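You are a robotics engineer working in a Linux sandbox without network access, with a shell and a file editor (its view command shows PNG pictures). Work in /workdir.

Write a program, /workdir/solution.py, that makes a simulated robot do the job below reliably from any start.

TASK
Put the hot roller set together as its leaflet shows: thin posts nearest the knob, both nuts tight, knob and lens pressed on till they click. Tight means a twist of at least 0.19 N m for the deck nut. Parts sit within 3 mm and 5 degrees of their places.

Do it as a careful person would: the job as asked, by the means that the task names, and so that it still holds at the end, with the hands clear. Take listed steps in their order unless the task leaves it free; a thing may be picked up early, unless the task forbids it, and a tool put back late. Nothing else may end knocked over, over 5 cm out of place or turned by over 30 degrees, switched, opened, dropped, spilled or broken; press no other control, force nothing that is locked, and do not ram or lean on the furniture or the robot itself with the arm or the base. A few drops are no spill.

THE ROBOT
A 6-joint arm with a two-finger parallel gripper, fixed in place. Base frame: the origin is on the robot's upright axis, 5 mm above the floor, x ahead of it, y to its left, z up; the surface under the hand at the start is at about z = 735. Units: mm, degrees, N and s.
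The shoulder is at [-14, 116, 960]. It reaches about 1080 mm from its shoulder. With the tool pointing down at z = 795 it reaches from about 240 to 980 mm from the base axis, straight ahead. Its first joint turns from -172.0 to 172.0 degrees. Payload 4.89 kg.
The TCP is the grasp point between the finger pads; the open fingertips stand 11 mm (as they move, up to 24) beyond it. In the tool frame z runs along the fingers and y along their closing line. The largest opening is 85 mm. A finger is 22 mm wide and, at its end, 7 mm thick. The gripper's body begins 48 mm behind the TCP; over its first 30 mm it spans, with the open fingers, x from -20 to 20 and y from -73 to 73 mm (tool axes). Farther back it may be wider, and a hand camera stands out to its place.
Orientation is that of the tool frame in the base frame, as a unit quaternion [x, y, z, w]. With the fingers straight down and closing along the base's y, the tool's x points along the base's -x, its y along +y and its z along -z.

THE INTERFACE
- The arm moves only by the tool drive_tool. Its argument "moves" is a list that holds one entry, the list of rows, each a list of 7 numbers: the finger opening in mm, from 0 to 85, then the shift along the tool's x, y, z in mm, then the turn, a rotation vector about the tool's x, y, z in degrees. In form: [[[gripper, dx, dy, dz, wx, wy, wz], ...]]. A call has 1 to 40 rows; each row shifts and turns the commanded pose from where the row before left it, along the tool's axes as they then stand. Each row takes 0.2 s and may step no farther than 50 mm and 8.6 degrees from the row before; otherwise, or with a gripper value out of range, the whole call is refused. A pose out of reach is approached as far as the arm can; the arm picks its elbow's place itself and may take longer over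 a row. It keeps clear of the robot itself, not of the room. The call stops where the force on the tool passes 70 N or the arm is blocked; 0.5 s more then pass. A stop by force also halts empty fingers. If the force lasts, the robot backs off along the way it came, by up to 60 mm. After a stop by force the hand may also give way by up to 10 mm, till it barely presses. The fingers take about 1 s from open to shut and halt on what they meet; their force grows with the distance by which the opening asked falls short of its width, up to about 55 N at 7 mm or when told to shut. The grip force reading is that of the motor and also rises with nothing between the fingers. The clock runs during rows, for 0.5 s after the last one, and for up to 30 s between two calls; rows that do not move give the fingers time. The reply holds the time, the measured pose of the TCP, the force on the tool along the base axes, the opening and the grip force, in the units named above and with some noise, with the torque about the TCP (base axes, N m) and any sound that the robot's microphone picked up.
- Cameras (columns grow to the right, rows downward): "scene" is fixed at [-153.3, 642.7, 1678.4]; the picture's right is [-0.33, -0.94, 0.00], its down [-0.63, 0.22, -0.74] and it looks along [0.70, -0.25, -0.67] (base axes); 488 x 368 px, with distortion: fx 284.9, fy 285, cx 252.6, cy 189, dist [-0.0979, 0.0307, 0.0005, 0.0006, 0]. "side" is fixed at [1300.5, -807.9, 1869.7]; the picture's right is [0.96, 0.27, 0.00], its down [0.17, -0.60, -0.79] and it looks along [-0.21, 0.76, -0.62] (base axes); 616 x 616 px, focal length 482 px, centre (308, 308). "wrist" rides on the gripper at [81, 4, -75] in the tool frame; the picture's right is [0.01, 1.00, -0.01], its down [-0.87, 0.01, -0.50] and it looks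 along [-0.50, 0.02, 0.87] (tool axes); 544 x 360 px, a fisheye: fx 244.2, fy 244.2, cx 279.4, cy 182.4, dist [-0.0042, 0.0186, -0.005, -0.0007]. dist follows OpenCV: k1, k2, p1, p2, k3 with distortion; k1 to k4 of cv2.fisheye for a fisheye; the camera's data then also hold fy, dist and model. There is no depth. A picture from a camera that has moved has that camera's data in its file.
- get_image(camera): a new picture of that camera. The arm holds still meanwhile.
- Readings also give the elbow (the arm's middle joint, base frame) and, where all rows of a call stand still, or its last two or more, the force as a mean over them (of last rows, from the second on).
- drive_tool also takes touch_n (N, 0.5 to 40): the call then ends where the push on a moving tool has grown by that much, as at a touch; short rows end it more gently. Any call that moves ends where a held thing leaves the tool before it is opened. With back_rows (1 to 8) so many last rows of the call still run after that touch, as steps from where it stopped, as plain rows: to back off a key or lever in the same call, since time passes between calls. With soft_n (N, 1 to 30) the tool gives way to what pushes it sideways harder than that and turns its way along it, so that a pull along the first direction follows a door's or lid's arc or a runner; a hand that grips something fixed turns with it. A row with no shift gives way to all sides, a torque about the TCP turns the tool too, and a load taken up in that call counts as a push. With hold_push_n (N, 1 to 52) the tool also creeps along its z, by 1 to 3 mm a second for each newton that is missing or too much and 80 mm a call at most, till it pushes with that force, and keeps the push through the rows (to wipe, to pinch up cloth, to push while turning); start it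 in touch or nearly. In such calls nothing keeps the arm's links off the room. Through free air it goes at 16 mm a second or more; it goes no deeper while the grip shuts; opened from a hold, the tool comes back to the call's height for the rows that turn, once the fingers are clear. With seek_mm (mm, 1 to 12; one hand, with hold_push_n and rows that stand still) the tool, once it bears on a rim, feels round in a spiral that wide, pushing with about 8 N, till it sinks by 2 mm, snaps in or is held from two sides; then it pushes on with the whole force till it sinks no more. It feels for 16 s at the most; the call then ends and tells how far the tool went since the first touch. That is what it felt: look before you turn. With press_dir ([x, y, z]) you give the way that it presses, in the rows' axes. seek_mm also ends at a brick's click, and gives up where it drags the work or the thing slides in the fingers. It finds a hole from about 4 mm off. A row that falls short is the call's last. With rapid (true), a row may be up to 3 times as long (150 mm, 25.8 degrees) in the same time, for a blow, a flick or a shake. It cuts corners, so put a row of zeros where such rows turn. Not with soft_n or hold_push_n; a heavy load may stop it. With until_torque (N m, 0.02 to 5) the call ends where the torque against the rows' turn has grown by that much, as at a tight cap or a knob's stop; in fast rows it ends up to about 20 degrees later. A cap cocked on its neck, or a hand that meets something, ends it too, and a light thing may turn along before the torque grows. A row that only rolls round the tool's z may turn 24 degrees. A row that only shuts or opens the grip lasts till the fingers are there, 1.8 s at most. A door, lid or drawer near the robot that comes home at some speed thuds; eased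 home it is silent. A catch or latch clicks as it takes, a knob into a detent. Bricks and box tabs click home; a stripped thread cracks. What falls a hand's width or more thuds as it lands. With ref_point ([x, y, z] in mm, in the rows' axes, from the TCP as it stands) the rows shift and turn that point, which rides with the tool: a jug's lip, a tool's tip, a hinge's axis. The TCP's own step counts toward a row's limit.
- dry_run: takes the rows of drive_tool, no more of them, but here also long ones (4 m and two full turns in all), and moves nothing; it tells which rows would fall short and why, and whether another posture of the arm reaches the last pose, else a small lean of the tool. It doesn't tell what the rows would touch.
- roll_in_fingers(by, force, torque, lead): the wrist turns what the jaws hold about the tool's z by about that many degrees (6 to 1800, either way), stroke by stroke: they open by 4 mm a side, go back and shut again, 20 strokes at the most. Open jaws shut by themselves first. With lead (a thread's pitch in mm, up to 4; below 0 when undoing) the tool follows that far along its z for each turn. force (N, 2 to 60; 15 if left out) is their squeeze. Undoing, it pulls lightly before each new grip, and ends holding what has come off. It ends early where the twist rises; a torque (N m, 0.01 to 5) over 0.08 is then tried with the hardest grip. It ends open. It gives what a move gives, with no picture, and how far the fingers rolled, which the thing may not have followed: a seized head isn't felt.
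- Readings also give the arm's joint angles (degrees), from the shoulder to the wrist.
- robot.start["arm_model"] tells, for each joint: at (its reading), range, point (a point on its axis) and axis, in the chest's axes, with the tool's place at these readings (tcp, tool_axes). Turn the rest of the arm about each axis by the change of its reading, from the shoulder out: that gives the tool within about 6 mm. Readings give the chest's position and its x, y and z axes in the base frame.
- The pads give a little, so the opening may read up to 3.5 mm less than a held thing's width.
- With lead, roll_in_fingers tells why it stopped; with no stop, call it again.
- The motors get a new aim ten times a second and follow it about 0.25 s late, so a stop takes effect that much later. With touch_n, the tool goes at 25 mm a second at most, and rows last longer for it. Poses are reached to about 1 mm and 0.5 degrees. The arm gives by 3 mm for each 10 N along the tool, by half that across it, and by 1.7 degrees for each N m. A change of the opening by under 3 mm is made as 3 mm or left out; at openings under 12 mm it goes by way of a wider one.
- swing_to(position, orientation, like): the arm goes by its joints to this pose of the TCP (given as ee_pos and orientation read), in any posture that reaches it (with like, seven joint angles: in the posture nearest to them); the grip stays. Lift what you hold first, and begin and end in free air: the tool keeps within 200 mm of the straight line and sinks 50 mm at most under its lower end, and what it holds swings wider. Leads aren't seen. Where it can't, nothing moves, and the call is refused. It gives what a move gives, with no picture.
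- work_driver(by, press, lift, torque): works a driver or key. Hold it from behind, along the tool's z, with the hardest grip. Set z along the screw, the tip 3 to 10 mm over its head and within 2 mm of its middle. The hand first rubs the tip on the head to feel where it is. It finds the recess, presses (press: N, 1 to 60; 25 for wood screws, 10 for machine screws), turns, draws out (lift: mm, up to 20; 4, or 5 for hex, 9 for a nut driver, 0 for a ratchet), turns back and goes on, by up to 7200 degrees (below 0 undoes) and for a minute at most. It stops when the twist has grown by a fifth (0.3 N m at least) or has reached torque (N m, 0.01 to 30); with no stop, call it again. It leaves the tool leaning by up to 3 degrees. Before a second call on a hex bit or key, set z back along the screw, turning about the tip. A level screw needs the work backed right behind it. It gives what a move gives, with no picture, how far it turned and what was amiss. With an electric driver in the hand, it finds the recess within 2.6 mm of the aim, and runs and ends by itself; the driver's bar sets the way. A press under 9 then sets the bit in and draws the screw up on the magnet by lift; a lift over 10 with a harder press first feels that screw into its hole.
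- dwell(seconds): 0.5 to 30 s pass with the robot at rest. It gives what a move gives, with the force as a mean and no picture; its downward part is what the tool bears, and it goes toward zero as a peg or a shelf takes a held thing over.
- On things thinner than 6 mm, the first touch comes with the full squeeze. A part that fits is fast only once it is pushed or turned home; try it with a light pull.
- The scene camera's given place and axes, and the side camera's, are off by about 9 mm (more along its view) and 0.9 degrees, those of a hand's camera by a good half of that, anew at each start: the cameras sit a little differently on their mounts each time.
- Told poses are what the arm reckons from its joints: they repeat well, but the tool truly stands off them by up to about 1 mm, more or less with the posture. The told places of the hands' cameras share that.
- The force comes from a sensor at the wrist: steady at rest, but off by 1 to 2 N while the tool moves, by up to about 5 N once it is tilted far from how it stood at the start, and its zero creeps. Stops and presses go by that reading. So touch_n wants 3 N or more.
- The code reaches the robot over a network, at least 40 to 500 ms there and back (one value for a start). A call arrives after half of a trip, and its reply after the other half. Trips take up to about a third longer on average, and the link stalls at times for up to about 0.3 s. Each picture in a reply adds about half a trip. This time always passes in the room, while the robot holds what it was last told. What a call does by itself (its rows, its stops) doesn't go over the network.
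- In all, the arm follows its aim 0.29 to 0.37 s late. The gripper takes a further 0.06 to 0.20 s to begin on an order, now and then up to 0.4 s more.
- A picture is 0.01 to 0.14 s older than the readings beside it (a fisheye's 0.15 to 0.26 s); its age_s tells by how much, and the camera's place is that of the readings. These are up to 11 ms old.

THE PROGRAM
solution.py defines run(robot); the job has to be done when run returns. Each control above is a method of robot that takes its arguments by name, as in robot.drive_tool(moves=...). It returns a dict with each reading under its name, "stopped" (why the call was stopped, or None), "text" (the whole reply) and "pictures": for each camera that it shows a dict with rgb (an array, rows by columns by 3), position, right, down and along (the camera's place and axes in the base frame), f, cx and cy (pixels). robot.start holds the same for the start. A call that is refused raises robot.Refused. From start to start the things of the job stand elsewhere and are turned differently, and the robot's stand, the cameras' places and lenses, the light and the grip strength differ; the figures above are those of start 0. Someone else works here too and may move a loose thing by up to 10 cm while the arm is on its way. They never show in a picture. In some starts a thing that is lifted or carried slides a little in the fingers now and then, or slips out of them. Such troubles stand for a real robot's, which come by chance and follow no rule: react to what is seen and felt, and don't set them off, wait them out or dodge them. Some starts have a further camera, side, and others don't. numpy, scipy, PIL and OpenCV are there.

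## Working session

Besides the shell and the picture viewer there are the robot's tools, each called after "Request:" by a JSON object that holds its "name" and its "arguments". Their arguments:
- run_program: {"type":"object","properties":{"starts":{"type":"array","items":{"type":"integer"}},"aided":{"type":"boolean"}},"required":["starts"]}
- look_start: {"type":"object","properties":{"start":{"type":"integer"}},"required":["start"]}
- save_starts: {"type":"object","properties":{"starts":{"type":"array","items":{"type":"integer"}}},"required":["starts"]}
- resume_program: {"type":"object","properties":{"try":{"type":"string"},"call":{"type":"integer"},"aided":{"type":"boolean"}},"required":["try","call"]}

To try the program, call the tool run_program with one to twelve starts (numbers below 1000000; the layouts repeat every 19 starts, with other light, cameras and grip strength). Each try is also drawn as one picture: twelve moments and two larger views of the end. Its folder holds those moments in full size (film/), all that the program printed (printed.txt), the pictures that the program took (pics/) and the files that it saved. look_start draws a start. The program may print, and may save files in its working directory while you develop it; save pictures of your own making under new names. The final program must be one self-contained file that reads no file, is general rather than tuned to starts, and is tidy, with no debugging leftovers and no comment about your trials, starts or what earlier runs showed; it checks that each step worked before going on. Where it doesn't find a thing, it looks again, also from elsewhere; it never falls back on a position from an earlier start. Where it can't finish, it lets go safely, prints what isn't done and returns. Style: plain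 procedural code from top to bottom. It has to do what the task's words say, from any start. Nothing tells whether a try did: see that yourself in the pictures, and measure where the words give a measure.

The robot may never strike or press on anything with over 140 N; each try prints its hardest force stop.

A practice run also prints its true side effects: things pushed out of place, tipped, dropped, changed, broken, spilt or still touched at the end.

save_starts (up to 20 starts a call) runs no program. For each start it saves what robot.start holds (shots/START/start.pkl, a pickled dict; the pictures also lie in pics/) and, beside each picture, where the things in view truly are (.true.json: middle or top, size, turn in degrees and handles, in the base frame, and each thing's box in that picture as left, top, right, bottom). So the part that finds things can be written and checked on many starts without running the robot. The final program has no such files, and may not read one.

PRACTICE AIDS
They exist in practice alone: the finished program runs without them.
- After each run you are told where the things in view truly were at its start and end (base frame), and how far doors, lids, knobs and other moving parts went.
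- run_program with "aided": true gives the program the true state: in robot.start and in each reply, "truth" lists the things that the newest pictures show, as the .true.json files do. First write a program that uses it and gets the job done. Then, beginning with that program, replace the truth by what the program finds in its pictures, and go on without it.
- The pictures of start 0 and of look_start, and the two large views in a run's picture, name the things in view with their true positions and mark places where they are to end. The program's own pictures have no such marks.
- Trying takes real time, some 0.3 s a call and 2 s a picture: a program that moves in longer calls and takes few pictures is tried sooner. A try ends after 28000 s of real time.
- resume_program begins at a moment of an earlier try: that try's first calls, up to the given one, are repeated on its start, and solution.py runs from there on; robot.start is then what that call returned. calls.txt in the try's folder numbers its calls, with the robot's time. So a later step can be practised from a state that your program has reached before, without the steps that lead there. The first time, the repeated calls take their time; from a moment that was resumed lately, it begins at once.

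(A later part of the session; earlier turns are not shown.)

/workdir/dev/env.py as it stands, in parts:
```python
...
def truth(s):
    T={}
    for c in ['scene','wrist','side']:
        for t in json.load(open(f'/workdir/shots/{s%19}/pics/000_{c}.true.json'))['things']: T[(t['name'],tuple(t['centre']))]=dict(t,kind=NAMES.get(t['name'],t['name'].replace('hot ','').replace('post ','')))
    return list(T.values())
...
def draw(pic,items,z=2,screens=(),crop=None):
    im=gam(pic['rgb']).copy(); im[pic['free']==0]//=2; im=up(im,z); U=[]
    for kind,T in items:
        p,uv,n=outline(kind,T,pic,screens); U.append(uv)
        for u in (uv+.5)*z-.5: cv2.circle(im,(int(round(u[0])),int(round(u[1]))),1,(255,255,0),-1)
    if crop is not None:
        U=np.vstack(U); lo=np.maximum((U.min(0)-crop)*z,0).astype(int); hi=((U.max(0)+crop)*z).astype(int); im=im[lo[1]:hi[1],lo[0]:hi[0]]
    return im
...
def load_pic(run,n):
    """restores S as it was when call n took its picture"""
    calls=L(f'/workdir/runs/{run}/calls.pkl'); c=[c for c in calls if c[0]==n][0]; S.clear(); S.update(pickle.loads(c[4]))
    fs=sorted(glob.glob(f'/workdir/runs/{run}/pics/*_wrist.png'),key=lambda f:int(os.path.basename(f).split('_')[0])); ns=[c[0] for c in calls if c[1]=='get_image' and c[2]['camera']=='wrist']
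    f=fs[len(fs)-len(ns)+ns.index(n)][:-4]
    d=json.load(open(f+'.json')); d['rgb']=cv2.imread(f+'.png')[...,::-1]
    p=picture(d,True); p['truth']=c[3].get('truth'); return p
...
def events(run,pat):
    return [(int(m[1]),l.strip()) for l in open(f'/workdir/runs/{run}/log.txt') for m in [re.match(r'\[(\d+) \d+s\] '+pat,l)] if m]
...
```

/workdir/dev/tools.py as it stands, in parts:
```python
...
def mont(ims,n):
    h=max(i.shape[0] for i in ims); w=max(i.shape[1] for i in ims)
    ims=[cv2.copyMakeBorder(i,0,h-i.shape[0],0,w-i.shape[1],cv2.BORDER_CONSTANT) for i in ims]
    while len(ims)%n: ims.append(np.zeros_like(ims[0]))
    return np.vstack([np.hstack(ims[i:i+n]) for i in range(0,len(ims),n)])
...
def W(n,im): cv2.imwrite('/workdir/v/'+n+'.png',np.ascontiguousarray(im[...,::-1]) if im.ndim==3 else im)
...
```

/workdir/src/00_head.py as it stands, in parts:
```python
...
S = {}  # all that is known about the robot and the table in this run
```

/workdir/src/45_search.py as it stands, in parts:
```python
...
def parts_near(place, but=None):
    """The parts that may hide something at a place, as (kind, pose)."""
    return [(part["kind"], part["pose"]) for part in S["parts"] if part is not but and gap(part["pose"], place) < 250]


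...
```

```bash
cd /workdir && cat src/25_find.py src/30_arm.py dev/debug.py dev/env.py dev/stats.py dev/drop.py dev/short.py dev/sub.py dev/build.py; cat dev/caps.sh dev/lg.sh
```

```text
# ----------------------------------------------------------- finding parts

def sharpen(kind, T, pics):
    """From a rough pose to the exact one; gives the part's kind, its pose and how sure that is."""
    pics = best_views(pics, T, 3)
    if kind == "lid":
        T = snap(kind, T, pics, 4, 2, np.arange(0, 90, 2))
    elif is_round(kind):
        T = snap(kind, T, pics, 3, 1)
    else:
        T = snap("medium heater" if kind in HEATERS else kind, T, pics, 6, 1.5, np.arange(-4.5, 5, 1.5))
    choices = [(kind, T)]
    if kind in HEATERS:
        choices = [(other, T) for other in HEATERS]
    elif kind == "deck":
        choices.append((kind, T @ flat_pose(0, 0, 0, 180)))
    results = [(other, *assess(other, guess, pics, on_table(other))) for other, guess in choices]
    return max(results, key=lambda result: result[2])


def body_colour(kind, T, pics):
    """Whether a roller's body has the colour of its size rather than that of another."""
    axis = apply(sized(T), [(0, 0, z) for z in range(6, 52, 5)])
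    shares = {name: colour_at(pics, colour, axis).mean() for name, (_, _, colour) in ROLLERS.items()}
    return shares[kind] >= 0.3 * max(shares.values()) - 0.03


def detect(kind, pics, centre, reach, count, layers=None):
    """Upright loose parts of a kind (for a heater: of any heater) as (kind, pose, sureness), best first."""
    found = []
    for T, score in propose(kind, pics, centre, reach, 4 * count + 8, layers):
        if not taken_ground(T[:3, 3]) and len(found) < count:
            which, exact, sure = sharpen(kind, T, pics)
            if kind not in ROLLERS or body_colour(kind, exact, pics):
                found.append((which, exact, sure * min(1.0, 0.5 + score)))
    return sorted((f for f in found if f[2] > 0.33), key=lambda f: -f[2])


def taken_ground(point):
    """Whether a point lies under the case or the leaflet, or off the table."""
    x, y, _ = apply(inv(sized(S["case"])), point)
    return abs(x) < 125 and abs(y + 22) < 118 or leaflet_distance(point) < 0 or table_margin(point) < 0


def rough_case(pics):
    """The middle of the case, to a few centimetres, or None."""
    found = propose("case", pics, S["shoulder"] + (350, 0, 0), 900, 1)
    return found[0][0] if found and found[0][1] > 0.25 else None


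def calibrate(rough, pics):
    """Fits the case, the size of the set, the table's height and the hand camera's mounting together.

    The outline comes first, as it can't be mistaken; the ledge may then be on any of four sides.
    """
    sigma = (20, 20, 15, 0, 0, 8, 6, 6, 6, 10, 0.7, 0.7, 0.7)
    results = []
    for quarter in (0, 90):
        S.update(scale=1.0, mount_error=np.eye(4))
        outer, _ = fit("case outline", rough @ flat_pose(0, 0, 0, quarter), pics, sigma, spans=(25, 18, 12, 8, 5, 3))
        begin = {key: S[key] for key in ("scale", "mount_error")}
        for half in (0, 180):
            S.update(begin)
            T = outer @ flat_pose(0, 0, 0, half) @ flat_pose(0, 22 * S["scale"], 0)
            T, agreement = fit("case", T, pics, sigma, spans=(4, 3, 3, 2, 1.5, 1))
            results.append((agreement, dict(case=T, table=T[2, 3], scale=S["scale"], mount_error=S["mount_error"])))
    log("sides", [round(r[0], 2) for r in results])  #D
    agreement, best = max(results, key=lambda result: result[0])
    S.update(best)
    return agreement


def find_leaflet(pics):
    """The easel near the case, which the hand has to keep clear of: its foot's pose and its size, or None."""
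    slope = pose(axes=turn((1, 0, 0), LEAFLET_SLOPE))
    paper = [(x, y, 0) for x in np.linspace(-185, 185, 9) for y in (15, 70, 150, 250)]
    around = [(x, -22, 0) for x in np.linspace(-185, 185, 12)] + [(x, y, 0) for x in (-240, 240) for y in (20, 70, 150)]
    points = apply(slope, paper + around)
    grid = floor_grid(S["case"][:3, 3], 450, 15).reshape(-1, 3)
    ahead = bearing(S["case"][:3, 3] - S["shoulder"])
    grid = grid[(grid - S["case"][:3, 3]) @ heading(ahead) > 0]
    best = (0.0, None)
    for yaw in ahead - 90 + np.arange(-48, 49, 6):
        light = colour_at(pics, "light", grid[:, None] + points @ turn(UP, yaw).T)
        score = light[:, :len(paper)].mean(1) - light[:, len(paper):].mean(1)
        if score.max() > best[0]:
            best = (score.max(), flat_pose(*grid[score.argmax()], yaw))
    if best[0] < 0.3:
        return None
    scale, results = S["scale"], []
    for aside in (-15, 0, 15):
        S["scale"], foot = 1.05, best[1] @ pose((aside, 0, 0))
        T, agreement = fit("leaflet", foot @ slope, pics, (20, 20, 0, 0, 0, 8, 5), foot, spans=(12, 9, 7, 5, 3, 2))
        results.append((agreement + S["scale"] / 2, T @ inv(slope), S["scale"]))
    S["scale"] = scale
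    return max(results, key=lambda result: result[0])[1:]


def leaflet_distance(points):
    """Distance of points from the easel, which is shaped like a tent."""
    foot, size = S["leaflet"]
    x, y, z = np.moveaxis(apply(inv(foot), points), -1, 0)
    run, rise, _ = heading(LEAFLET_SLOPE)
    ridge = 294 * size * run
    return np.max([np.abs(x) - 207 * size, (np.abs(y - ridge) - ridge) * rise + z * run, z - 294 * size * rise], 0)


def solid_distance(kind, T, points):
    """Distance of points from a part; below zero inside it."""
    local = apply(inv(sized(T)), points)
    nearest = np.full(local.shape[:-1], 999.0)
    for form, x, y, half_x, half_y, bottom, top, _ in SOLIDS[kind]:
        if form != "hole":
            u, v, w = np.moveaxis(np.abs(local - (x, y, (bottom + top) / 2)), -1, 0)
            excess = [u - half_x, v - half_y] if form == "box" else [np.hypot(u, v) - half_x]
            excess = np.array(excess + [w - (top - bottom) / 2])
            nearest = np.minimum(nearest, np.linalg.norm(np.maximum(excess, 0), axis=0) + np.minimum(excess.max(0), 0))
    return nearest * S["scale"]


def map_table(pics):
    """Finds the table's outline; gives the highest points that things on it can reach up to."""
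    grid = floor_grid(S["case"][:3, 3], 900, 6)
    green = cv2.morphologyEx((colour_at(pics, "green", grid) > 0.6).astype(np.uint8), cv2.MORPH_OPEN, np.ones((3, 3)))
    _, labels, stats, _ = cv2.connectedComponentsWithStats(green)
    top = labels == 1 + stats[1:, cv2.CC_STAT_AREA].argmax()
    S["outline"] = cv2.minAreaRect(grid[top][:, :2].astype(np.float32))
    spots = grid[table_margin(grid) > 0]
    heights = np.zeros(len(spots))
    for height in np.arange(8, 280, 8):
        rising = np.flatnonzero(heights == height - 8)
        clear, views = 0.0, 0.0
        for pic in pics:
            uv = project(pic, spots[rising] + UP * height)
            seen = sample(pic["free"], uv)
            clear, views = clear + seen * sample(colour_map(pic, "bare"), uv), views + seen
        heights[rising[(clear < 0.8) & (views > 1.5)]] = height
    return (spots + UP * heights[:, None])[heights > 0]


def table_margin(points):
    """How far points lie inside the table's edge."""
    centre, size, yaw = S["outline"]
    return (np.array(size) / 2 - np.abs(apply(inv(flat_pose(*centre, 0, yaw)), points)[..., :2])).min(-1)


def overlap(kind, T, part):
    """Whether a part of this kind at T would stand where a known part is."""
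    return min(solid_distance(kind, T, middle(part["kind"], part["pose"])),
               solid_distance(part["kind"], part["pose"], middle(kind, T))) < 6


def missing(kind):
    return COUNTS[kind] - sum(part["kind"] == kind for part in S["parts"])


def forget(part):
    S["parts"] = [other for other in S["parts"] if other is not part]


def remember(kind, T):
    """Adds a loose part to the list; what was taken for clutter there is this part."""
    S["parts"].append(dict(kind=kind, pose=T, seat=None))
    points = S["clutter"].data
    feet = points * (1, 1, 0) + UP * (S["table"] + 5)
    S["clutter"] = cKDTree(points[solid_distance(kind, T, feet) > 25])


def take_stock(kinds, pics, centre, reach):
    """Adds the missing parts that the pictures show upright on the table to the list of parts."""
    found, layers = [], {}
    for kind in {"medium heater" if kind in HEATERS else kind for kind in kinds if missing(kind)}:
        found += detect(kind, pics, centre, reach, 6 if kind in HEATERS else COUNTS[kind] + 3, layers)
    for kind, T, sure in sorted(found, key=lambda f: -f[2]):
        if missing(kind) and sure > (0.33 if kind == "lid" else 0.44) and not any(overlap(kind, T, p) for p in S["parts"]):
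            remember(kind, T)
            log("stock", kind, T[:2, 3], round(yaw_of(T), 1), round(sure, 2), off(kind, T))  #D


# ------------------------------------------------------------ arm and hand

def read_arm_model(model):
    """Link lengths and joint limits from the robot's own description."""
    point, axis = np.array(model["point"]), np.array(model["axis"])
    across = axis[1]
    level = lambda v: np.linalg.norm(v - (v @ across) * across)
    wrist = point[6] + ((point[5] - point[6]) @ axis[6]) * axis[6]
    S["links"] = (level(point[3] - point[1]), level(point[4] - point[3]), (wrist - point[0]) @ across,
                  level(wrist - point[4]), np.linalg.norm(model["tcp"] - wrist))
    S["shoulder"] = point[0] + S["robot"].start["chest position"]
    S["limits"] = np.delete(np.array(model["range"]), 2, 0) + [3, -3]
    S["limits"][2, 0] = 12
    S["limits"][4] = 25, 155


def solve_arm(T):
    """Joint angles for tool poses, and the places of the elbow and the wrist's joints."""
    upper, fore, side, link, reach = S["links"]
    x, z = T[..., :3, 0], T[..., :3, 2]
    wrist = T[..., :3, 3] - reach * z - S["shoulder"]
    radius = np.maximum(np.hypot(wrist[..., 0], wrist[..., 1]), side + 1)
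    swing = np.arctan2(wrist[..., 1], wrist[..., 0]) - np.arcsin(side / radius)
    out = np.stack([np.cos(swing), np.sin(swing), 0 * swing], -1)
    left = np.cross(UP, out)
    ahead = unit(np.cross(z, left))
    dot = lambda a, b: (a * b).sum(-1)
    far, high = dot(wrist - link * ahead, out), (wrist - link * ahead)[..., 2]
    elbow = np.arccos(np.clip((far ** 2 + high ** 2 - upper ** 2 - fore ** 2) / (2 * upper * fore), -1, 1))
    lift = np.arctan2(far, high) - np.arctan2(fore * np.sin(elbow), upper + fore * np.cos(elbow))
    pitch = lift + elbow + np.arctan2(ahead[..., 2], dot(ahead, out))
    roll = np.arctan2(dot(x, np.cross(ahead, z)), -dot(x, ahead))
    angles = np.degrees(np.stack([swing, lift, elbow, pitch, np.arccos(dot(z, left)), roll], -1))
    knee = upper * (np.sin(lift)[..., None] * out + np.cos(lift)[..., None] * UP)
    places = np.stack([knee, wrist - link * ahead - side * left, wrist - link * ahead, wrist], -2)
    return angles, places + S["shoulder"]


def reachable(T):
    angles, places = solve_arm(T)
    inside = ((angles >= S["limits"][:, 0]) & (angles <= S["limits"][:, 1])).all(-1)
    return inside & (np.linalg.norm((places[..., 1, :] - S["shoulder"])[..., :2], axis=-1) > 150)


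def tip_depth(opening):
    """How far the fingertips stand beyond the TCP; they swing forward as they shut."""
    return np.sqrt(57.5 ** 2 - (opening / 2 - 5.7) ** 2) - 33.0


def fingertips(opening):
    """The outer corners of the fingertips in the tool frame."""
    return np.array([(x, side * (opening / 2 + 7), tip_depth(opening)) for x in (-11, 11) for side in (-1, 1)])


def hand_balls(opening):
    """Balls (x, y, z, radius) in the tool frame that fill the gripper and its camera."""
    half, tip = opening / 2, tip_depth(opening)
    finger = [(x, half + 3.7, tip - h, 3.9) for x in (-7.3, 0, 7.3) for h in (3.9, 9, 15, 22, 29, 35)]
    finger += [(x, half + y, tip - h, 5.0) for x in (-3, 3)
               for y, h in ((8.5, 13), (10, 19), (13, 25), (17, 31), (21, 37))]
    finger += [(x, half + 8, tip - 45, 7.5) for x in (-12, 0, 12)]
    for t in np.linspace(0, 1, 4):
        finger += [(x, (half + 24) * (1 - t) + 59 * t, (tip - 50) * (1 - t) - 75 * t, 9.0) for x in (-6, 6)]
    finger += [(x, 0.5 * half + 14, -56, 10.0) for x in (-10, 10)] + [(0, 38, -85, 18.0)]
    body = [(0, 0, z, 43.0) for z in (-108, -135, -160, -185, -210)]
    body += [(-47, y, z, 19.0) for y in (-20, 0, 20) for z in (-92, -108)]
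    eye = S["mount"][:3, 3]
    body += [(eye[0] + 7, eye[1] + y, eye[2] - 14, 20.0) for y in (-12, 12)] + [(55, 0, -108, 14.0)]
    finger = np.array(finger)
    return np.vstack([finger, finger * [1, -1, 1, 1], body])


def finger_blocks(opening):
    """Corners of blocks in the tool frame that hide the view of the hand camera."""
    half, tip = opening / 2, tip_depth(opening)
    spans = ((11.5, -0.3, 7.5, 0.5, 38), (8.5, 0, 14.5, 8, 45), (20.5, 0, 15, 37, 70), (15, 0, 34, 42, 70),
             (15, 20, 62 - half / 2, 55, 85))
    return [np.array([(x, side * (half + y), tip - h) for x in (-wide, wide) for y in (y0, y1) for h in (h0, h1)])
            for wide, y0, y1, h0, h1 in spans for side in (-1, 1)]


# ---- development only
import pickle, time, base64, types, traceback, zlib
np.set_printoptions(suppress=True, precision=2, linewidth=220)
DBG = dict(n=0, truth={}, clock=0.0, out=open("log.txt", "w"), calls=[])
NAMES = {'roller case': 'case', 'roller deck': 'deck', 'roller lid': 'lid', 'deck nut': 'nut'}

def log(*a):
    print(f"[{DBG['n']} {DBG['clock']:.0f}s]", *[round(float(x), 3) if isinstance(x, (float, np.floating)) else x for x in a], file=DBG["out"], flush=True)

def keep_truth(r):
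    if r.get("truth") is not None and r.get("pictures"):
        t = r["truth"]; t = t["things"] if isinstance(t, dict) else t
        DBG["truth"] = [dict(x, kind=NAMES.get(x['name'], x['name'].replace('hot ', '').replace('post ', ''))) for x in t]

def off(kind, T):
    top = max(s[6] for s in SOLIDS[kind]); c = apply(sized(T), (0, -22 if kind == "case" else 0, top / 2))
    ts = [t for t in DBG["truth"] if t["kind"] == kind and "centre" in t]
    if not ts: return ""
    t = min(ts, key=lambda t: np.linalg.norm(c - t["centre"]))
    return f"ERR{c - t['centre']}" + ("" if is_round(kind) else " %.1f" % wrap(yaw_of(T) - t["yaw"], {'deck': 360, 'case': 360, 'lid': 90}.get(kind, 180))) + f" truetilt {t['tilt']}"

class Spy:
    def __init__(self, robot): self.r = robot; self.start = robot.start; self.Refused = robot.Refused; keep_truth(robot.start)
    def __getattr__(self, name):
        def call(**kw):
            DBG["n"] += 1
            r = getattr(self.r, name)(**kw); keep_truth(r); DBG["clock"] = r.get("clock", DBG["clock"])
            DBG["calls"].append((DBG["n"], name, kw, {k: v for k, v in r.items() if k != "pictures"}, state() if name == "get_image" else None))
            opts = {k: v for k, v in kw.items() if k not in ("moves", "camera")}
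            extra = [l for l in r["text"].split("\n") if l.split(":")[0] not in ("clock", "ee_pos", "orientation", "contact_force", "moment", "opening", "grip_force", "joint angles", "elbow", "chest position", "chest axes", "mean force", "joints allow a turn about the tool's z of")]
            if name != "get_image" and (opts or r["stopped"] or "sound" in r["text"] or "heard" in r["text"]):
                log("   >", name, opts, "F", r.get("mean force", r.get("contact_force")), "M", r.get("moment"), "open", r.get("opening"), " | ".join(extra)[:420])
            return r
        return call

def state():
    return pickle.dumps({k: v for k, v in S.items() if k not in ("robot", "clutter", "pics")})

def checkpoint(tag):
    pickle.dump((DBG["n"], {k: v for k, v in S.items() if k not in ("robot", "pics")}), open(f"ck_{tag}.pkl", "wb")); log("CHECKPOINT", tag)

real_run = run
def run(robot):
    spy = Spy(robot); t0 = time.process_time()
    try:
        if "RESUME" in globals():
            DBG["n"], st = pickle.loads(zlib.decompress(base64.b64decode(RESUME))); S.update(st, robot=spy); resumed()
        else:
            real_run(spy)
    except Exception:
        log(traceback.format_exc()); print(traceback.format_exc()[-600:])
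    log("cpu", time.process_time() - t0)
    pickle.dump(DBG["calls"], open("calls.pkl", "wb"))
import sys,glob,pickle,json,types,time,os
sys.path.insert(0,'/workdir/dev')
from tools import mont,W,L,up,gam
for f in sorted(glob.glob('/workdir/src/*.py')): exec(compile(open(f).read(),f,'exec'))
np.set_printoptions(suppress=True,precision=2,linewidth=200)
NAMES={'roller case':'case','roller deck':'deck','roller lid':'lid','deck nut':'nut'}
def truth(s):
    T={}
    for c in ['scene','wrist','side']:
        for t in json.load(open(f'/workdir/shots/{s%19}/pics/000_{c}.true.json'))['things']: T[(t['name'],tuple(t['centre']))]=dict(t,kind=NAMES.get(t['name'],t['name'].replace('hot ','').replace('post ','')))
    return list(T.values())
def load_survey(s):
    d=L(f'/workdir/shots/{s}/start.pkl'); S.clear()
    S.update(robot=types.SimpleNamespace(start=d),mount_error=np.eye(4),scale=1.0,table=ROUGH_TABLE_Z); read_arm_model(d['arm_model'])
    pics=[]
    for o in L(f'/workdir/runs/005_start{s}/survey.pkl'):
        S['tool']=o['tool']; S['opening']=o['opening']; pics.append(picture(o['data'],True))
    return pics
def draw(pic,items,z=2,screens=(),crop=None):
    im=gam(pic['rgb']).copy(); im[pic['free']==0]//=2; im=up(im,z); U=[]
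    for kind,T in items:
        p,uv,n=outline(kind,T,pic,screens); U.append(uv)
        for u in (uv+.5)*z-.5: cv2.circle(im,(int(round(u[0])),int(round(u[1]))),1,(255,255,0),-1)
    if crop is not None:
        U=np.vstack(U); lo=np.maximum((U.min(0)-crop)*z,0).astype(int); hi=((U.max(0)+crop)*z).astype(int); im=im[lo[1]:hi[1],lo[0]:hi[0]]
    return im
def log(*a): print(*[round(float(x),3) if isinstance(x,(float,np.floating)) else x for x in a])
def off(k,T): return ''
def checkpoint(t): pass
def load_pic(run,n):
    """restores S as it was when call n took its picture"""
    calls=L(f'/workdir/runs/{run}/calls.pkl'); c=[c for c in calls if c[0]==n][0]; S.clear(); S.update(pickle.loads(c[4]))
    fs=sorted(glob.glob(f'/workdir/runs/{run}/pics/*_wrist.png'),key=lambda f:int(os.path.basename(f).split('_')[0])); ns=[c[0] for c in calls if c[1]=='get_image' and c[2]['camera']=='wrist']
    f=fs[len(fs)-len(ns)+ns.index(n)][:-4]
    d=json.load(open(f+'.json')); d['rgb']=cv2.imread(f+'.png')[...,::-1]
    p=picture(d,True); p['truth']=c[3].get('truth'); return p
def show(run,ns,z=1,cols=3,box=None,name='a',marks=False):
    ims=[]
    for n in ns:
        p=load_pic(run,n); im=up(gam(p['rgb']),z)
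        if marks:
            if S['held'] is not None: S['held']['pose']=p['tool']@S['in_hand']
            im=draw(p,[(q['kind'],q['pose']) for q in S['parts'] if gap(q['pose'],p['tool'])<250],z)
        if box: im=im[int(box[1]*z):int(box[3]*z),int(box[0]*z):int(box[2]*z)].copy()
        cv2.putText(im,str(n),(4,16),0,0.6,(255,255,0),2); ims.append(im)
    W(name,mont(ims,cols))
def first_pics(run,count=11):
    ns=[c[0] for c in L(f'/workdir/runs/{run}/calls.pkl') if c[1]=='get_image'][:count]
    pics=[load_pic(run,n) for n in ns]; S.update(scale=1.0,mount_error=np.eye(4),table=ROUGH_TABLE_Z); return pics
import re
def events(run,pat):
    return [(int(m[1]),l.strip()) for l in open(f'/workdir/runs/{run}/log.txt') for m in [re.match(r'\[(\d+) \d+s\] '+pat,l)] if m]
def cropat(im,u,r,z):
    im=cv2.copyMakeBorder(im,r*z,r*z,r*z,r*z,cv2.BORDER_CONSTANT); u=np.round(u).astype(int)+r
    return im[(u[1]-r)*z:(u[1]+r)*z,(u[0]-r)*z:(u[0]+r)*z].copy()
_L=L; _cache={}
def L(f):
    if f not in _cache: _cache[f]=_L(f)
    return _cache[f]
import sys,re,glob
for d in sorted(glob.glob(f'/workdir/runs/{sys.argv[1]}_start*'),key=lambda d:int(d.split('start')[1])):
    out=[];kind=''
    for l in open(d+'/log.txt'):
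        w=l.split('] ',1)[-1].split()
        if not w: continue
        if w[0]=='plan':
            k=w[1][:3] if w[2] not in('roller','heater') else w[1][0]+w[2][0].upper()
            out.append('|'+k)
        elif w[0] in('touch','pushed','sought'): out.append(('' if w[0]=='touch' else w[0][0])+'%.1f'%float(w[1]))
        elif w[0]=='TIGHT': out.append('T%.2f'%float(w[1]))
        elif w[0]=='way': out.append('aside')
        elif w[0]=='FORCED': out.append('DROP')
        elif w[0]=='find_case': out.append('FC')
        elif w[0]=='TROUBLE': out.append('!'+'_'.join(w[-2:])+'@'+l.split()[0][1:])
        elif 'snap' in l: out.append('snap')
    print(d.split('/')[-1],' '.join(out)[:int(sys.argv[2]) if len(sys.argv)>2 else 900])
DROP = dict(rng=None, done=set(), p=lambda kind: 1.0)
plain_set_in = set_in
def set_in(seat, entry, rest):
    kind = S['held']['kind']
    if DROP['rng'] is None: DROP['rng'] = np.random.default_rng(int(S['table'] * 1e6) % 100000)
    rng = DROP['rng']
    if (kind, seat) not in DROP['done'] and rng.random() < DROP['p'](kind):
        DROP['done'].add((kind, seat))
        st, cost = best_turn(S['held'], S['in_hand'], S['width'], seat)
        path = route(aloft(over(st, entry + 22), moving_balls()[0]))
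        k = int(rng.integers(0, max(1, len(path) - 1))); path = (path + path[-1:] * 3)[:k + 3]
        rows = [[round(float(v), 4) for v in (0 if i < k else min(85, S['width'] + 25), *untwist(inv(A) @ B))] for i, (A, B) in enumerate(zip([S["tool"], *path], path))]
        log('FORCED DROP', kind, k)
        note(S['robot'].drive_tool(moves=[rows[:34] + [[0] * 7] * 5])); drive([S['tool']])
    DROP['done'].add((kind, seat))
    return plain_set_in(seat, entry, rest)
STEPS = [s for s in STEPS if s[0] in ('lens', 'knob')] + [s for s in STEPS if s[0] not in ('lens', 'knob') and not (s[0] in ROLLERS and s[1][0] != 0) and s[1][0] != STUD_X]
def tighten(part, seat):
    DBG['skip'] = 1; return True
plain_inspect = inspect
def inspect(part, seat):
    return 0 if DBG.pop('skip', 0) else plain_inspect(part, seat)
DROP['p'] = lambda kind: 1.0 if kind in SMALL else 0.5
def sub(f,a,b):
    s=open('/workdir/src/'+f).read(); assert s.count(a)==1,(f,a,s.count(a)); open('/workdir/src/'+f,'w').write(s.replace(a,b))
def cut(f,name,new=''):
    """replaces a top-level function"""
    import re
    s=open('/workdir/src/'+f).read(); m=re.search(r'^def %s\(.*?(?=^\n\n(?:def |# -)|\Z)'%name,s,re.S|re.M); assert m,(f,name)
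    if new: s=s[:m.start()]+new.strip('\n')+'\n'+s[m.end():]
    else: s=s[:m.start()-2]+s[m.end():]
    open('/workdir/src/'+f,'w').write(s)
"""build.py [final] [extra.py ...] [checkpoint.pkl]"""
import sys,glob,re,base64,zlib
a=sys.argv[1:]
s=''.join(open(f).read() for f in sorted(glob.glob('/workdir/src/*.py')))
if 'final' in a:
    s=''.join(l for l in s.splitlines(True) if not l.rstrip().endswith('#D'))
else:
    for f in a:
        if f.endswith('.py'): s+='\n\n'+open(f).read()
        if f.endswith('.pkl'): s+='\nRESUME=%r\n'%base64.b64encode(zlib.compress(open(f,'rb').read())).decode()
        if ':' in f:
            import pickle; run,n=f.split(':'); st=pickle.loads([c for c in pickle.load(open(f'/workdir/runs/{run}/calls.pkl','rb')) if c[0]==int(n)][0][4])
            st['clutter']=pickle.load(open(glob.glob(f'/workdir/runs/{run}/ck_*.pkl')[0],'rb'))[1]['clutter']
            s+='\nRESUME=%r\n'%base64.b64encode(zlib.compress(pickle.dumps((int(n),st)))).decode()
    s+=open('/workdir/dev/debug.py').read()
compile(s,'solution.py','exec'); open('/workdir/solution.py','w').write(s); print(len(s.splitlines()),'lines')
bash /workdir/dev/lg.sh $1 | awk '/plan lens/{f=1} /plan lid/{f=0} f' | grep -v -E "relocate|gripped|touch_n': 6" | sed -e 's/ M \[[^]]*\]//' -e "s/'hold_push_n'/hp/" -e "s/'touch_n'/t/" -e 's/stopped in row [0-9]*:*//' -e 's/^\[\([0-9]*\) [0-9]*s\]/\1/'| cut -c1-150 | head -${2:-30}
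#!/bin/bash
sed -e 's/: the force on the tool changed by as much as was asked; the commanded pose now lies on the row.s line, as far along as the tool got/ TOUCH/' -e "s/; the commanded pose is now the measured one//" -e "s/it sank and bears again, or is held from two sides/SANK/" -e "s/the tool went since the first touch/went/" -e "s/  */ /g" -e 's/array(//g' -e 's/np.float64//g' -e 's/np.int64//g' -e 's/drive_tool //' /workdir/runs/$1/log.txt
```

```bash
cd /workdir && python3 dev/stats.py 013 700; bash dev/caps.sh 013_start20 30
```

```text
013_start19 |tH 0.3 |mH 0.4 |tH 0.4 |dec aside |dec 0.4 |nut 9.6 p2.4 T0.35 |nut 10.0 p2.6 T0.36 |lR -0.6 |lR -0.4 |lR -0.2 |mR -0.8 |mR -0.3 |mR -0.8 |sR -0.3 |sR -0.7 |sR -0.7 |len 6.6 p6.5 s0.6 snap !its_place@459 !get_fast@498 !get_fast@522 |len !the_lens@537 !get_fast@569 !get_fast@593 |len !the_lens@608 !get_fast@648 !get_fast@672 |len !lens_slipped@689 FC !get_fast@736 !get_fast@760
013_start20 |tH 0.3 |mH 0.5 |tH -0.0 |dec aside |dec 0.3 |nut 12.4 p12.4 s0.3 T0.37 |nut 11.7 p8.8 s0.6 T0.35 |lR -1.0 |lR -0.3 |lR -0.7 |mR -0.7 |mR -0.1 |mR 0.2 |sR -0.4 |sR -0.1 |sR -0.4 |len 4.5 p-0.3 snap |kno 7.7 p7.7 s6.8 -3.8 !its_place@464 |kno 8.7 p8.6 s7.7 7.3 p7.4 s7.3 7.0 p7.0 s6.7 !its_place@515 FC |kno 7.9 p7.8 s7.7 7.5 p7.5 s7.5 7.6 p7.6 s7.0 !its_place@573 FC |kno -4.3 !its_place@608 FC |kno 7.5 p7.5 s7.0 -4.3 !its_place@653 |kno 7.7 p7.7 s7.6 -3.7 !its_place@690 FC |kno -2.3 !its_place@730 |kno 10.2 p10.2 s5.9 8.6 p8.6 s5.5 -4.3 !its_place@778 |kno 0.8 !its_place@818 |kno 6.7 p3.3 s-0.2 snap |lid 0.6
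013_start21 |tH 4.9 p-0.0 |mH 0.2 |tH 0.0 |dec -0.2 |nut 0.2 T0.50 |nut 10.5 p6.8 s1.1 T0.39 |lR -0.9 |lR -1.3 |lR -1.1 |mR -0.7 |mR -0.9 |mR -0.6 |sR -1.0 |sR -0.9 |sR -0.9 |len 3.9 p-0.7 snap !way_down@424 !get_fast@447 |len !lens_slipped@466 FC !get_fast@505 !get_fast@529 !get_fast@553 |len !lens_slipped@572 FC !get_fast@611 !get_fast@635 |len !lens_slipped@652 !get_fast@684 !get_fast@708
013_start22 |tH 0.6 |mH 0.4 |tH 0.4 |dec 0.1 |nut 0.2 T0.43 |nut -1.4 T0.35 |lR -0.6 |lR -0.5 |lR -0.6 |mR -1.2 |mR 0.5 |mR -0.6 |sR -1.3 |sR -0.6 |sR -0.6 |len -0.7 snap |kno 8.3 p8.3 s3.8 -4.6 !its_place@434 |kno 6.7 p6.8 s0.5 snap |lid 0.5
013_start24 |tH -0.3 |mH -0.4 |tH -0.5 |dec 1.3 |nut !its_place@98 |nut -1.5 T0.39 |nut 0.3 T0.35 |lR -1.0 |lR -1.2 |lR 8.4 p-1.1 |mR -1.4 |mR -1.2 |mR -1.4 |sR -1.4 |sR -1.0 |sR -2.0 |len 7.1 p7.1 snap s-0.4 !its_place@483 |len FC 5.4 p-0.5 snap |kno 6.9 p6.9 s-0.2 snap |lid 3.3 p2.6 s-0.8
013_start27 |tH 0.1 |mH 4.6 p-0.2 |tH -0.1 |dec 2.0 p0.0 |nut 9.7 p1.1 T0.62 |nut 9.0 p-0.4 T0.38 |lR -0.9 |lR -0.7 |lR -0.9 |mR -1.0 |mR -1.0 |mR 39.3 p28.3 s-0.8 |sR -1.3 |sR -0.9 |sR -1.2 |len 5.9 p5.9 s5.4 5.5 p5.5 s-0.6 snap |kno 6.4 p6.4 s6.3 6.2 p6.1 s5.9 5.7 p5.7 s5.0 !its_place@481 |kno -0.1 snap |lid -0.2
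013_start28 |tH 5.5 p4.3 s0.6 |mH 0.7 |tH 5.4 p4.4 s0.0 |dec aside |dec 0.5 |nut 0.2 T0.35 |nut 10.0 p8.7 s1.3 T0.36 |lR -0.1 |lR -0.1 |lR -0.1 |mR -0.3 |mR -0.2 |mR 0.3 |sR 39.4 p29.6 s-0.9 |sR -0.3 |sR 40.5 p30.3 s0.2 |len 5.2 p5.2 s-0.8 snap |kno -3.4 !its_place@486 |kno 7.2 p7.2 s0.5 snap |lid 0.7
013_start29 |tH 0.6 |mH 0.6 |tH 0.5 |dec aside |dec 0.6 |nut 2.3 T0.34 |nut 11.5 p11.5 s2.0 T0.37 |lR -0.7 |lR -0.2 |lR 0.1 |mR 0.0 |mR -0.4 |mR -0.4 |sR -0.4 |sR -0.7 |sR -0.1 |len 5.9 p5.9 s-1.9 !get_fast@453 |len !the_lens@468 |len 4.6 p2.4 snap s-1.0 |kno 6.1 p6.2 s0.2 snap |lid aside |lid 0.5
013_start30 |tH 5.7 p5.7 s0.7 |mH 0.6 |tH 0.5 |dec 0.6 |nut 8.7 p5.5 T0.36 |nut 0.7 T0.38 |lR -0.8 |lR -0.6 |lR 39.3 p28.4 s-0.6 |mR -0.9 |mR -1.1 |mR -0.2 |sR 44.9 p35.1 s5.5 45.4 p40.0 s5.8 46.0 p45.7 s6.0 |sR -0.4 |sR -0.8 |len 6.1 p6.1 s4.5 5.3 p5.3 s-1.2 snap !its_place@454 !get_fast@485 |len 7.2 p7.2 s1.8 !get_fast@526 |len aside |len aside !the_lens@561 |len aside !the_lens@584 |len aside |len aside |len 4.2 snap p-1.7 |kno 7.1 p7.1 s1.6 snap |lid 4.0 p3.9 s-0.2
415 plan lens 223 12.684 ((0.0), (13.0))
422 held lens 0.72 [ 1.36 0.02 0.82 -0. 0.4 -0.01] tilt 0.37 0.72
424 held lens 0.76 [-0.12 0.05 0.04 -0. -0.16 0.01] tilt 0.53 0.76
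426 held lens 0.69 [ 0.15 -0.02 -0.03 -0. 0.3 -0. ] tilt 0.22 0.69
428 > {t: 4} F [-0.9, -0.3, 0.0] open 16.8  TOUCH
428 touch 4.509
429 > {hp: 7} F [-1.98, 0.66, 1.6] open 16.8 
430 pushed -0.29
434 INSPECT lens 0.74 [0.04 0. 0.43] 0.3 
437 > {t: 4} F [-0.6, -0.9, 0.8] open 0.0  TOUCH
438 > {hp: 20} F [-4.1, -0.72, 17.25] open 0.0 heard: snap
442 INSPECT lens 0.73 [-0.16 -0.04 0.29] 0.4 
442 plan knob 125 11.3 ((0.0), (13.000000000000004))
449 held knob 0.62 [ 0.49 -0.14 0.29 -0. -0.94 0. ] tilt 0.92 0.62
451 held knob 0.66 [-0.07 0.06 -0.14 0.01 -0.52 0.01] tilt 0.5 0.66
451 case 0.9 [ 0.29 5.57 0. 0. 0. -0.22] ERR[4.34 4.36 0.42] 0.3 truetilt 0
453 held knob 0.53 [-0.01 -0.02 0.15 0.01 0.1 0.01] tilt 0.23 0.53
453 case 0.75 [-0.13 2.49 0. 0. 0. -0.01] ERR[6.22 6.01 0.42] 0.3 truetilt 0
455 > {t: 4} F [-0.6, -0.2, 0.8] open 27.2  TOUCH
455 touch 7.656
456 > {hp: 7} F [-1.55, -0.81, 6.31] open 27.2 
457 pushed 7.656
458 > {hp: 8, 'seek_mm': 3} F [-0.76, -0.41, 8.16] open 27.2 went: [2.1, 2.6, -1.0]
459 sought 6.756
462 held knob 0.56 [ -1.92 0.03 13.74 0.03 -20.46 0.14] tilt 20.55 0.36
464 > {t: 4} F [-0.3, -0.7, -0.1] open 27.2 
464 touch -3.757
464 TROUBLE the knob did not go into its place
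468 > {t: 4} F [-0.7, -1.2, 0.8] open 27.2 
468 lowered knob 0.138 tilt 0.146
```

```bash
cd /workdir && cat > /tmp/a.py <<'E'
exec(open('/workdir/dev/env.py').read())
ims=[]
for s in (20,28):
    run=f'013_start{s}'
    for k in ('lens','knob'):
        ev=events(run,'held '+k)
        n=ev[2][0]; p=load_pic(run,n)
        im=draw(p,[('case',S['case'])],2,screens=parts_near(S['case']))
        ims.append(im[:640,100:1000])
W('a',mont(ims,2))
E
python3 /tmp/a.py
```

```text
(no output)
```

View /workdir/v/a.png

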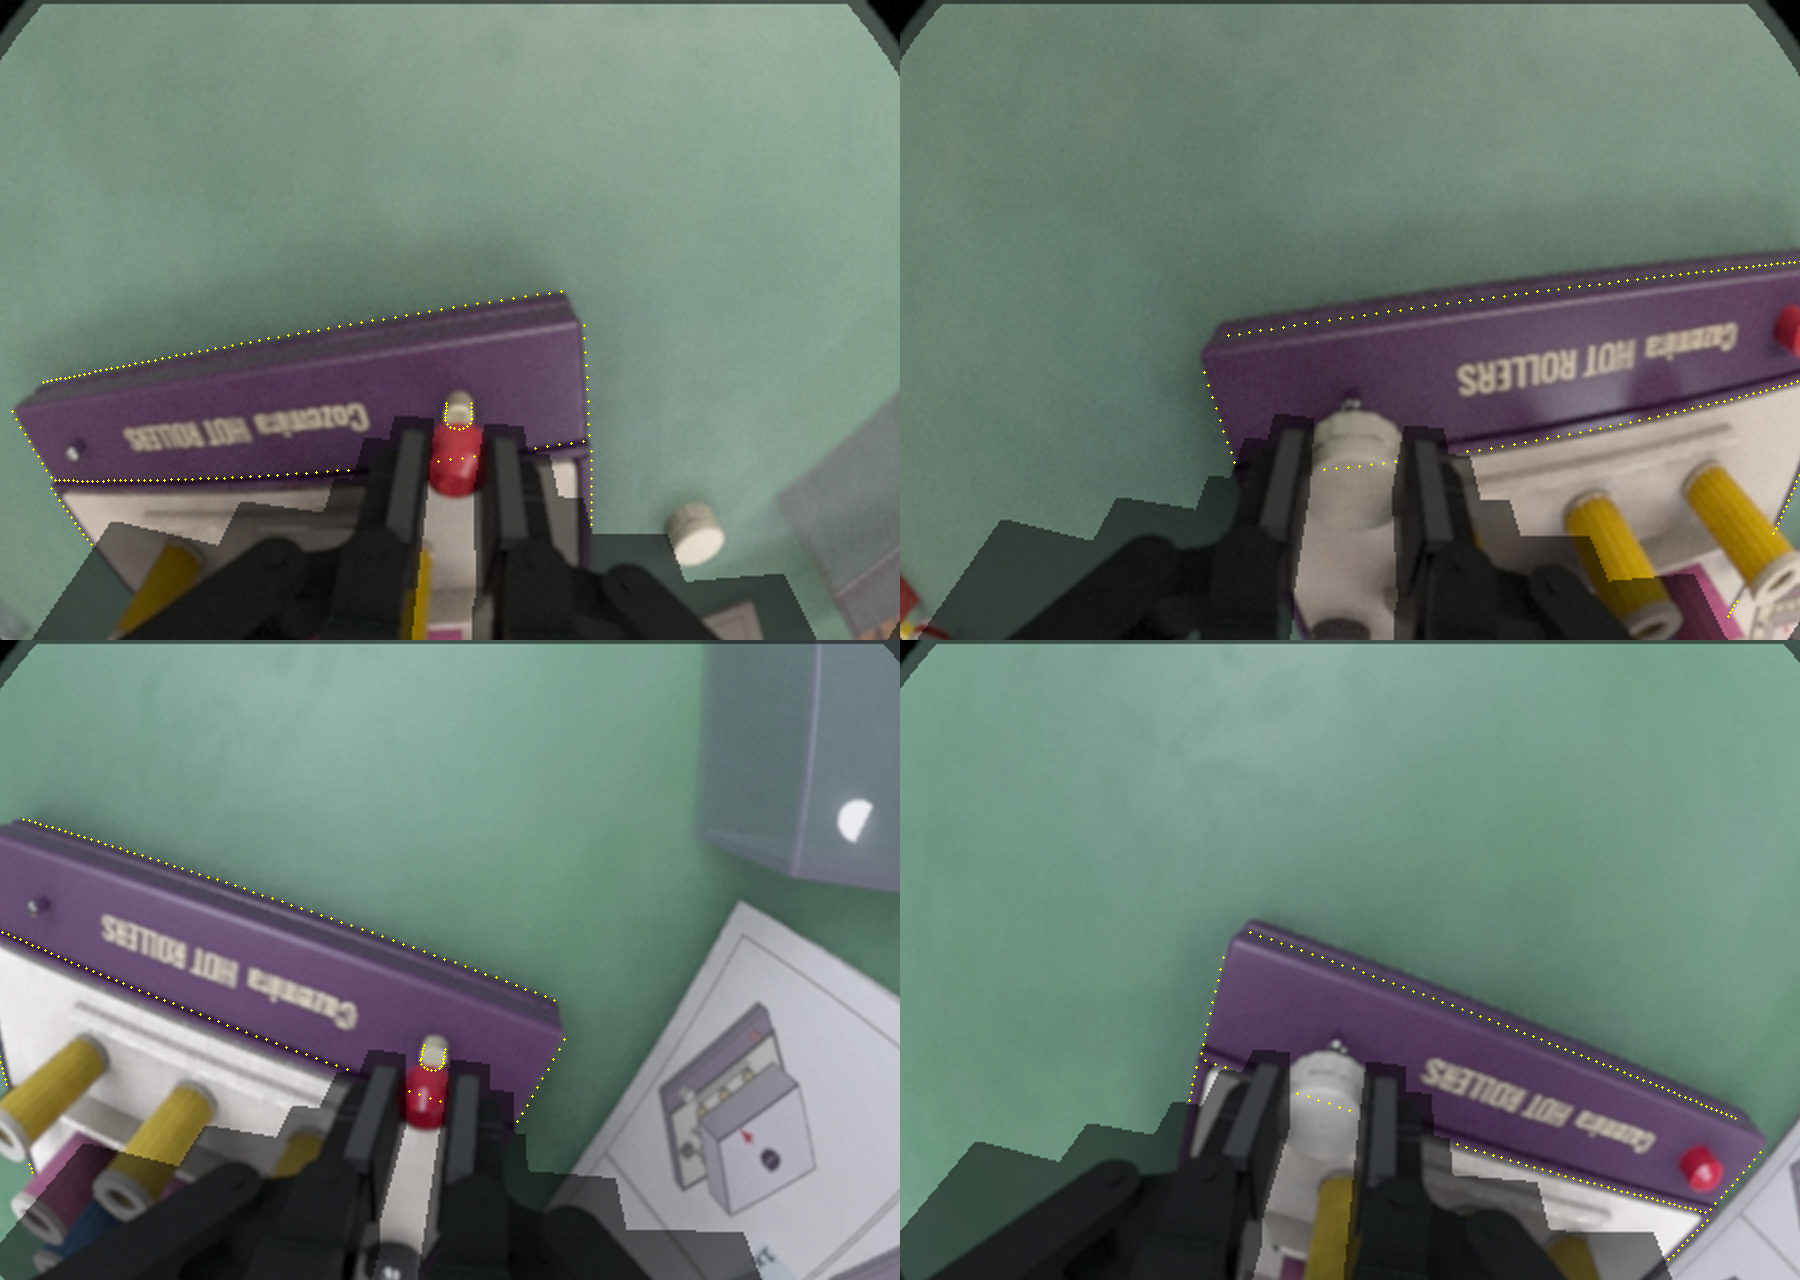

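```bash
cd /workdir && cat > /tmp/a.py <<'E'
exec(open('/workdir/dev/env.py').read())
p=load_pic('013_start20',451)
t=p['truth']; t=t['things'] if isinstance(t,dict) else t
for x in t: print(x)
print({x['name'] for x in truth(1)})
E
python3 /tmp/a.py | cut -c1-400; bash dev/caps.sh 013_start27 48
```

```text
{'name': 'roller case', 'centre': [699.0, 404.0, 769.0], 'size': [265.0, 250.0, 53.0], 'yaw': -52.0, 'tilt': 0, 'foot_top_z': [742.0, 795.0]}
{'name': 'thin post heater', 'centre': [671.0, 383.0, 791.0], 'size': [153.0, 25.0, 68.0], 'yaw': 128.0, 'tilt': 0, 'foot_top_z': [757.0, 825.0]}
{'name': 'small hot roller', 'centre': [636.0, 427.0, 807.0], 'size': [23.0, 23.0, 61.0], 'yaw': 133.0, 'tilt': 0, 'foot_top_z': [776.0, 838.0]}
{'name': 'small hot roller', 'centre': [671.0, 383.0, 807.0], 'size': [23.0, 23.0, 61.0], 'yaw': 169.0, 'tilt': 0, 'foot_top_z': [776.0, 838.0]}
{'name': 'small hot roller', 'centre': [706.0, 338.0, 807.0], 'size': [23.0, 23.0, 61.0], 'yaw': 137.0, 'tilt': 0, 'foot_top_z': [776.0, 838.0]}
{'name': 'medium post heater', 'centre': [717.0, 419.0, 791.0], 'size': [153.0, 25.0, 68.0], 'yaw': -52.0, 'tilt': 0, 'foot_top_z': [757.0, 825.0]}
{'name': 'medium hot roller', 'centre': [717.0, 419.0, 807.0], 'size': [30.0, 30.0, 61.0], 'yaw': 178.0, 'tilt': 0, 'foot_top_z': [776.0, 838.0]}
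{'name': 'medium hot roller', 'centre': [752.0, 374.0, 807.0], 'size': [30.0, 30.0, 61.0], 'yaw': -105.0, 'tilt': 0, 'foot_top_z': [776.0, 838.0]}
{'name': 'medium hot roller', 'centre': [682.0, 463.0, 807.0], 'size': [30.0, 30.0, 61.0], 'yaw': -21.0, 'tilt': 0, 'foot_top_z': [776.0, 838.0]}
{'name': 'thick post heater', 'centre': [761.0, 454.0, 791.0], 'size': [153.0, 25.0, 68.0], 'yaw': 128.0, 'tilt': 0, 'foot_top_z': [757.0, 825.0]}
{'name': 'large hot roller', 'centre': [797.0, 410.0, 807.0], 'size': [36.0, 36.0, 61.0], 'yaw': -49.0, 'tilt': 0, 'foot_top_z': [776.0, 838.0]}
{'name': 'large hot roller', 'centre': [726.0, 499.0, 807.0], 'size': [36.0, 36.0, 61.0], 'yaw': 85.0, 'tilt': 0, 'foot_top_z': [776.0, 838.0]}
{'name': 'large hot roller', 'centre': [762.0, 455.0, 807.0], 'size': [36.0, 36.0, 61.0], 'yaw': -74.0, 'tilt': 0, 'foot_top_z': [776.0, 838.0]}
{'name': 'roller deck', 'centre': [717.0, 419.0, 784.0], 'size': [252.0, 191.0, 23.0], 'yaw': -52.0, 'tilt': 0, 'foot_top_z': [772.0, 795.0]}
{'name': 'roller lid', 'centre': [495.0, 716.0, 791.0], 'size': [183.0, 183.0, 97.0], 'yaw': -107.0, 'tilt': 0, 'foot_top_z': [742.0, 840.0]}
{'name': 'deck nut', 'centre': [785.0, 332.0, 784.0], 'size': [29.0, 29.0, 16.0], 'yaw': -96.0, 'tilt': 0, 'foot_top_z': [776.0, 792.0]}
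{'large hot roller', 'thick post heater', 'thin post heater', 'medium hot roller', 'small hot roller', 'roller case', 'deck nut', 'medium post heater', 'roller lid', 'roller deck'}
406 plan lens 174 13.677 ((0.0), (13.0))
413 held lens 0.8 [ 1.43 -0.09 0.42 -0. 4.14 -0.02] tilt 4.0 0.73
415 held lens 0.71 [-0.08 -0.07 0.16 0. -0.22 -0.01] tilt 0.32 0.71
417 held lens 0.64 [ 0.11 0.01 -0.08 -0. 0.25 0. ] tilt 0.11 0.64
417 case 0.97 [0.12 5.13 0. 0. 0. 0.2 ] ERR[5.16 3.84 0.65] -0.2 truetilt 0
419 > {t: 4} F [0.7, 0.3, 1.3] open 14.7  TOUCH
419 touch 5.906
420 > {hp: 7} F [0.17, -0.38, 6.1] open 14.7 
421 pushed 5.906
422 > {hp: 8, 'seek_mm': 3} F [0.2, 0.1, 8.34] open 14.7 went: [2.0, 1.5, -0.5]
423 sought 5.405
426 held lens 0.69 [ 0.13 0.01 -0.21 -0. 0.32 0.01] tilt 0.42 0.69
428 > {t: 4} F [0.2, 0.2, 1.0] open 14.7  TOUCH
428 touch 5.507
429 > {hp: 7} F [-0.42, -0.77, 6.56] open 14.7 
430 pushed 5.506
431 > {hp: 8, 'seek_mm': 3} F [0.23, -0.08, 7.68] open 14.7 went: [-3.5, -3.4, -6.2] |  SANK
431 sought -0.592
435 INSPECT lens 0.74 [-0.24 -0.26 -2.31] 0.5 
438 > {t: 4} F [0.5, 0.5, 1.1] open 0.0  TOUCH
439 > {hp: 20} F [-2.11, -1.43, 17.84] open 0.0 
441 > {hp: 36} F [-4.85, -2.83, 32.91] open 0.0 heard: snap
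445 INSPECT lens 0.54 [-0.09 -0.34 -2.57] 0.6 
445 plan knob 229 11.767 ((0.0), (13.0))
452 held knob 0.8 [ 0.42 0.16 0.22 0.01 -0.54 -0.01] tilt 0.56 0.8
454 held knob 0.74 [ 0.13 0.11 -0.07 0.01 -0.68 0.01] tilt 0.34 0.74
456 held knob 0.6 [-0.13 0.2 0.24 -0. 0.39 -0. ] tilt 0.32 0.6
456 case 0.8 [ 0.24 2.27 0. 0. 0. -0.04] ERR[5.86 5.43 0.65] -0.6 truetilt 0
458 > {t: 4} F [0.2, 0.4, 1.4] open 24.0  TOUCH
458 touch 6.38
459 > {hp: 7} F [-0.56, 0.0, 5.61] open 24.0 
460 pushed 6.38
461 > {hp: 8, 'seek_mm': 3} F [0.34, 0.45, 8.47] open 24.0 went: [1.6, -2.6, -0.1]
462 sought 6.279
465 held knob 0.6 [-0.19 0.1 0.2 -0. 0.72 -0. ] tilt 0.77 0.6
467 > {t: 4} F [0.2, 0.6, 2.0] open 24.0  TOUCH
467 touch 6.177
468 > {hp: 7} F [-0.39, -0.08, 5.72] open 24.0 
469 pushed 6.077
470 > {hp: 8, 'seek_mm': 3} F [0.17, 0.53, 8.56] open 24.0 went: [1.9, 2.1, -0.3]
471 sought 5.878
474 held knob 0.58 [-0.36 0.01 0.19 -0. 1. 0. ] tilt 1.08 0.58
476 > {t: 4} F [0.4, 0.3, 0.9] open 24.0  TOUCH
476 touch 5.698
477 > {hp: 7} F [-0.61, -0.17, 5.91] open 24.0 
478 pushed 5.698
479 > {hp: 8, 'seek_mm': 3} F [0.42, 0.47, 8.73] open 24.0 went: [0.9, 2.8, -0.7]
480 sought 5.007
```

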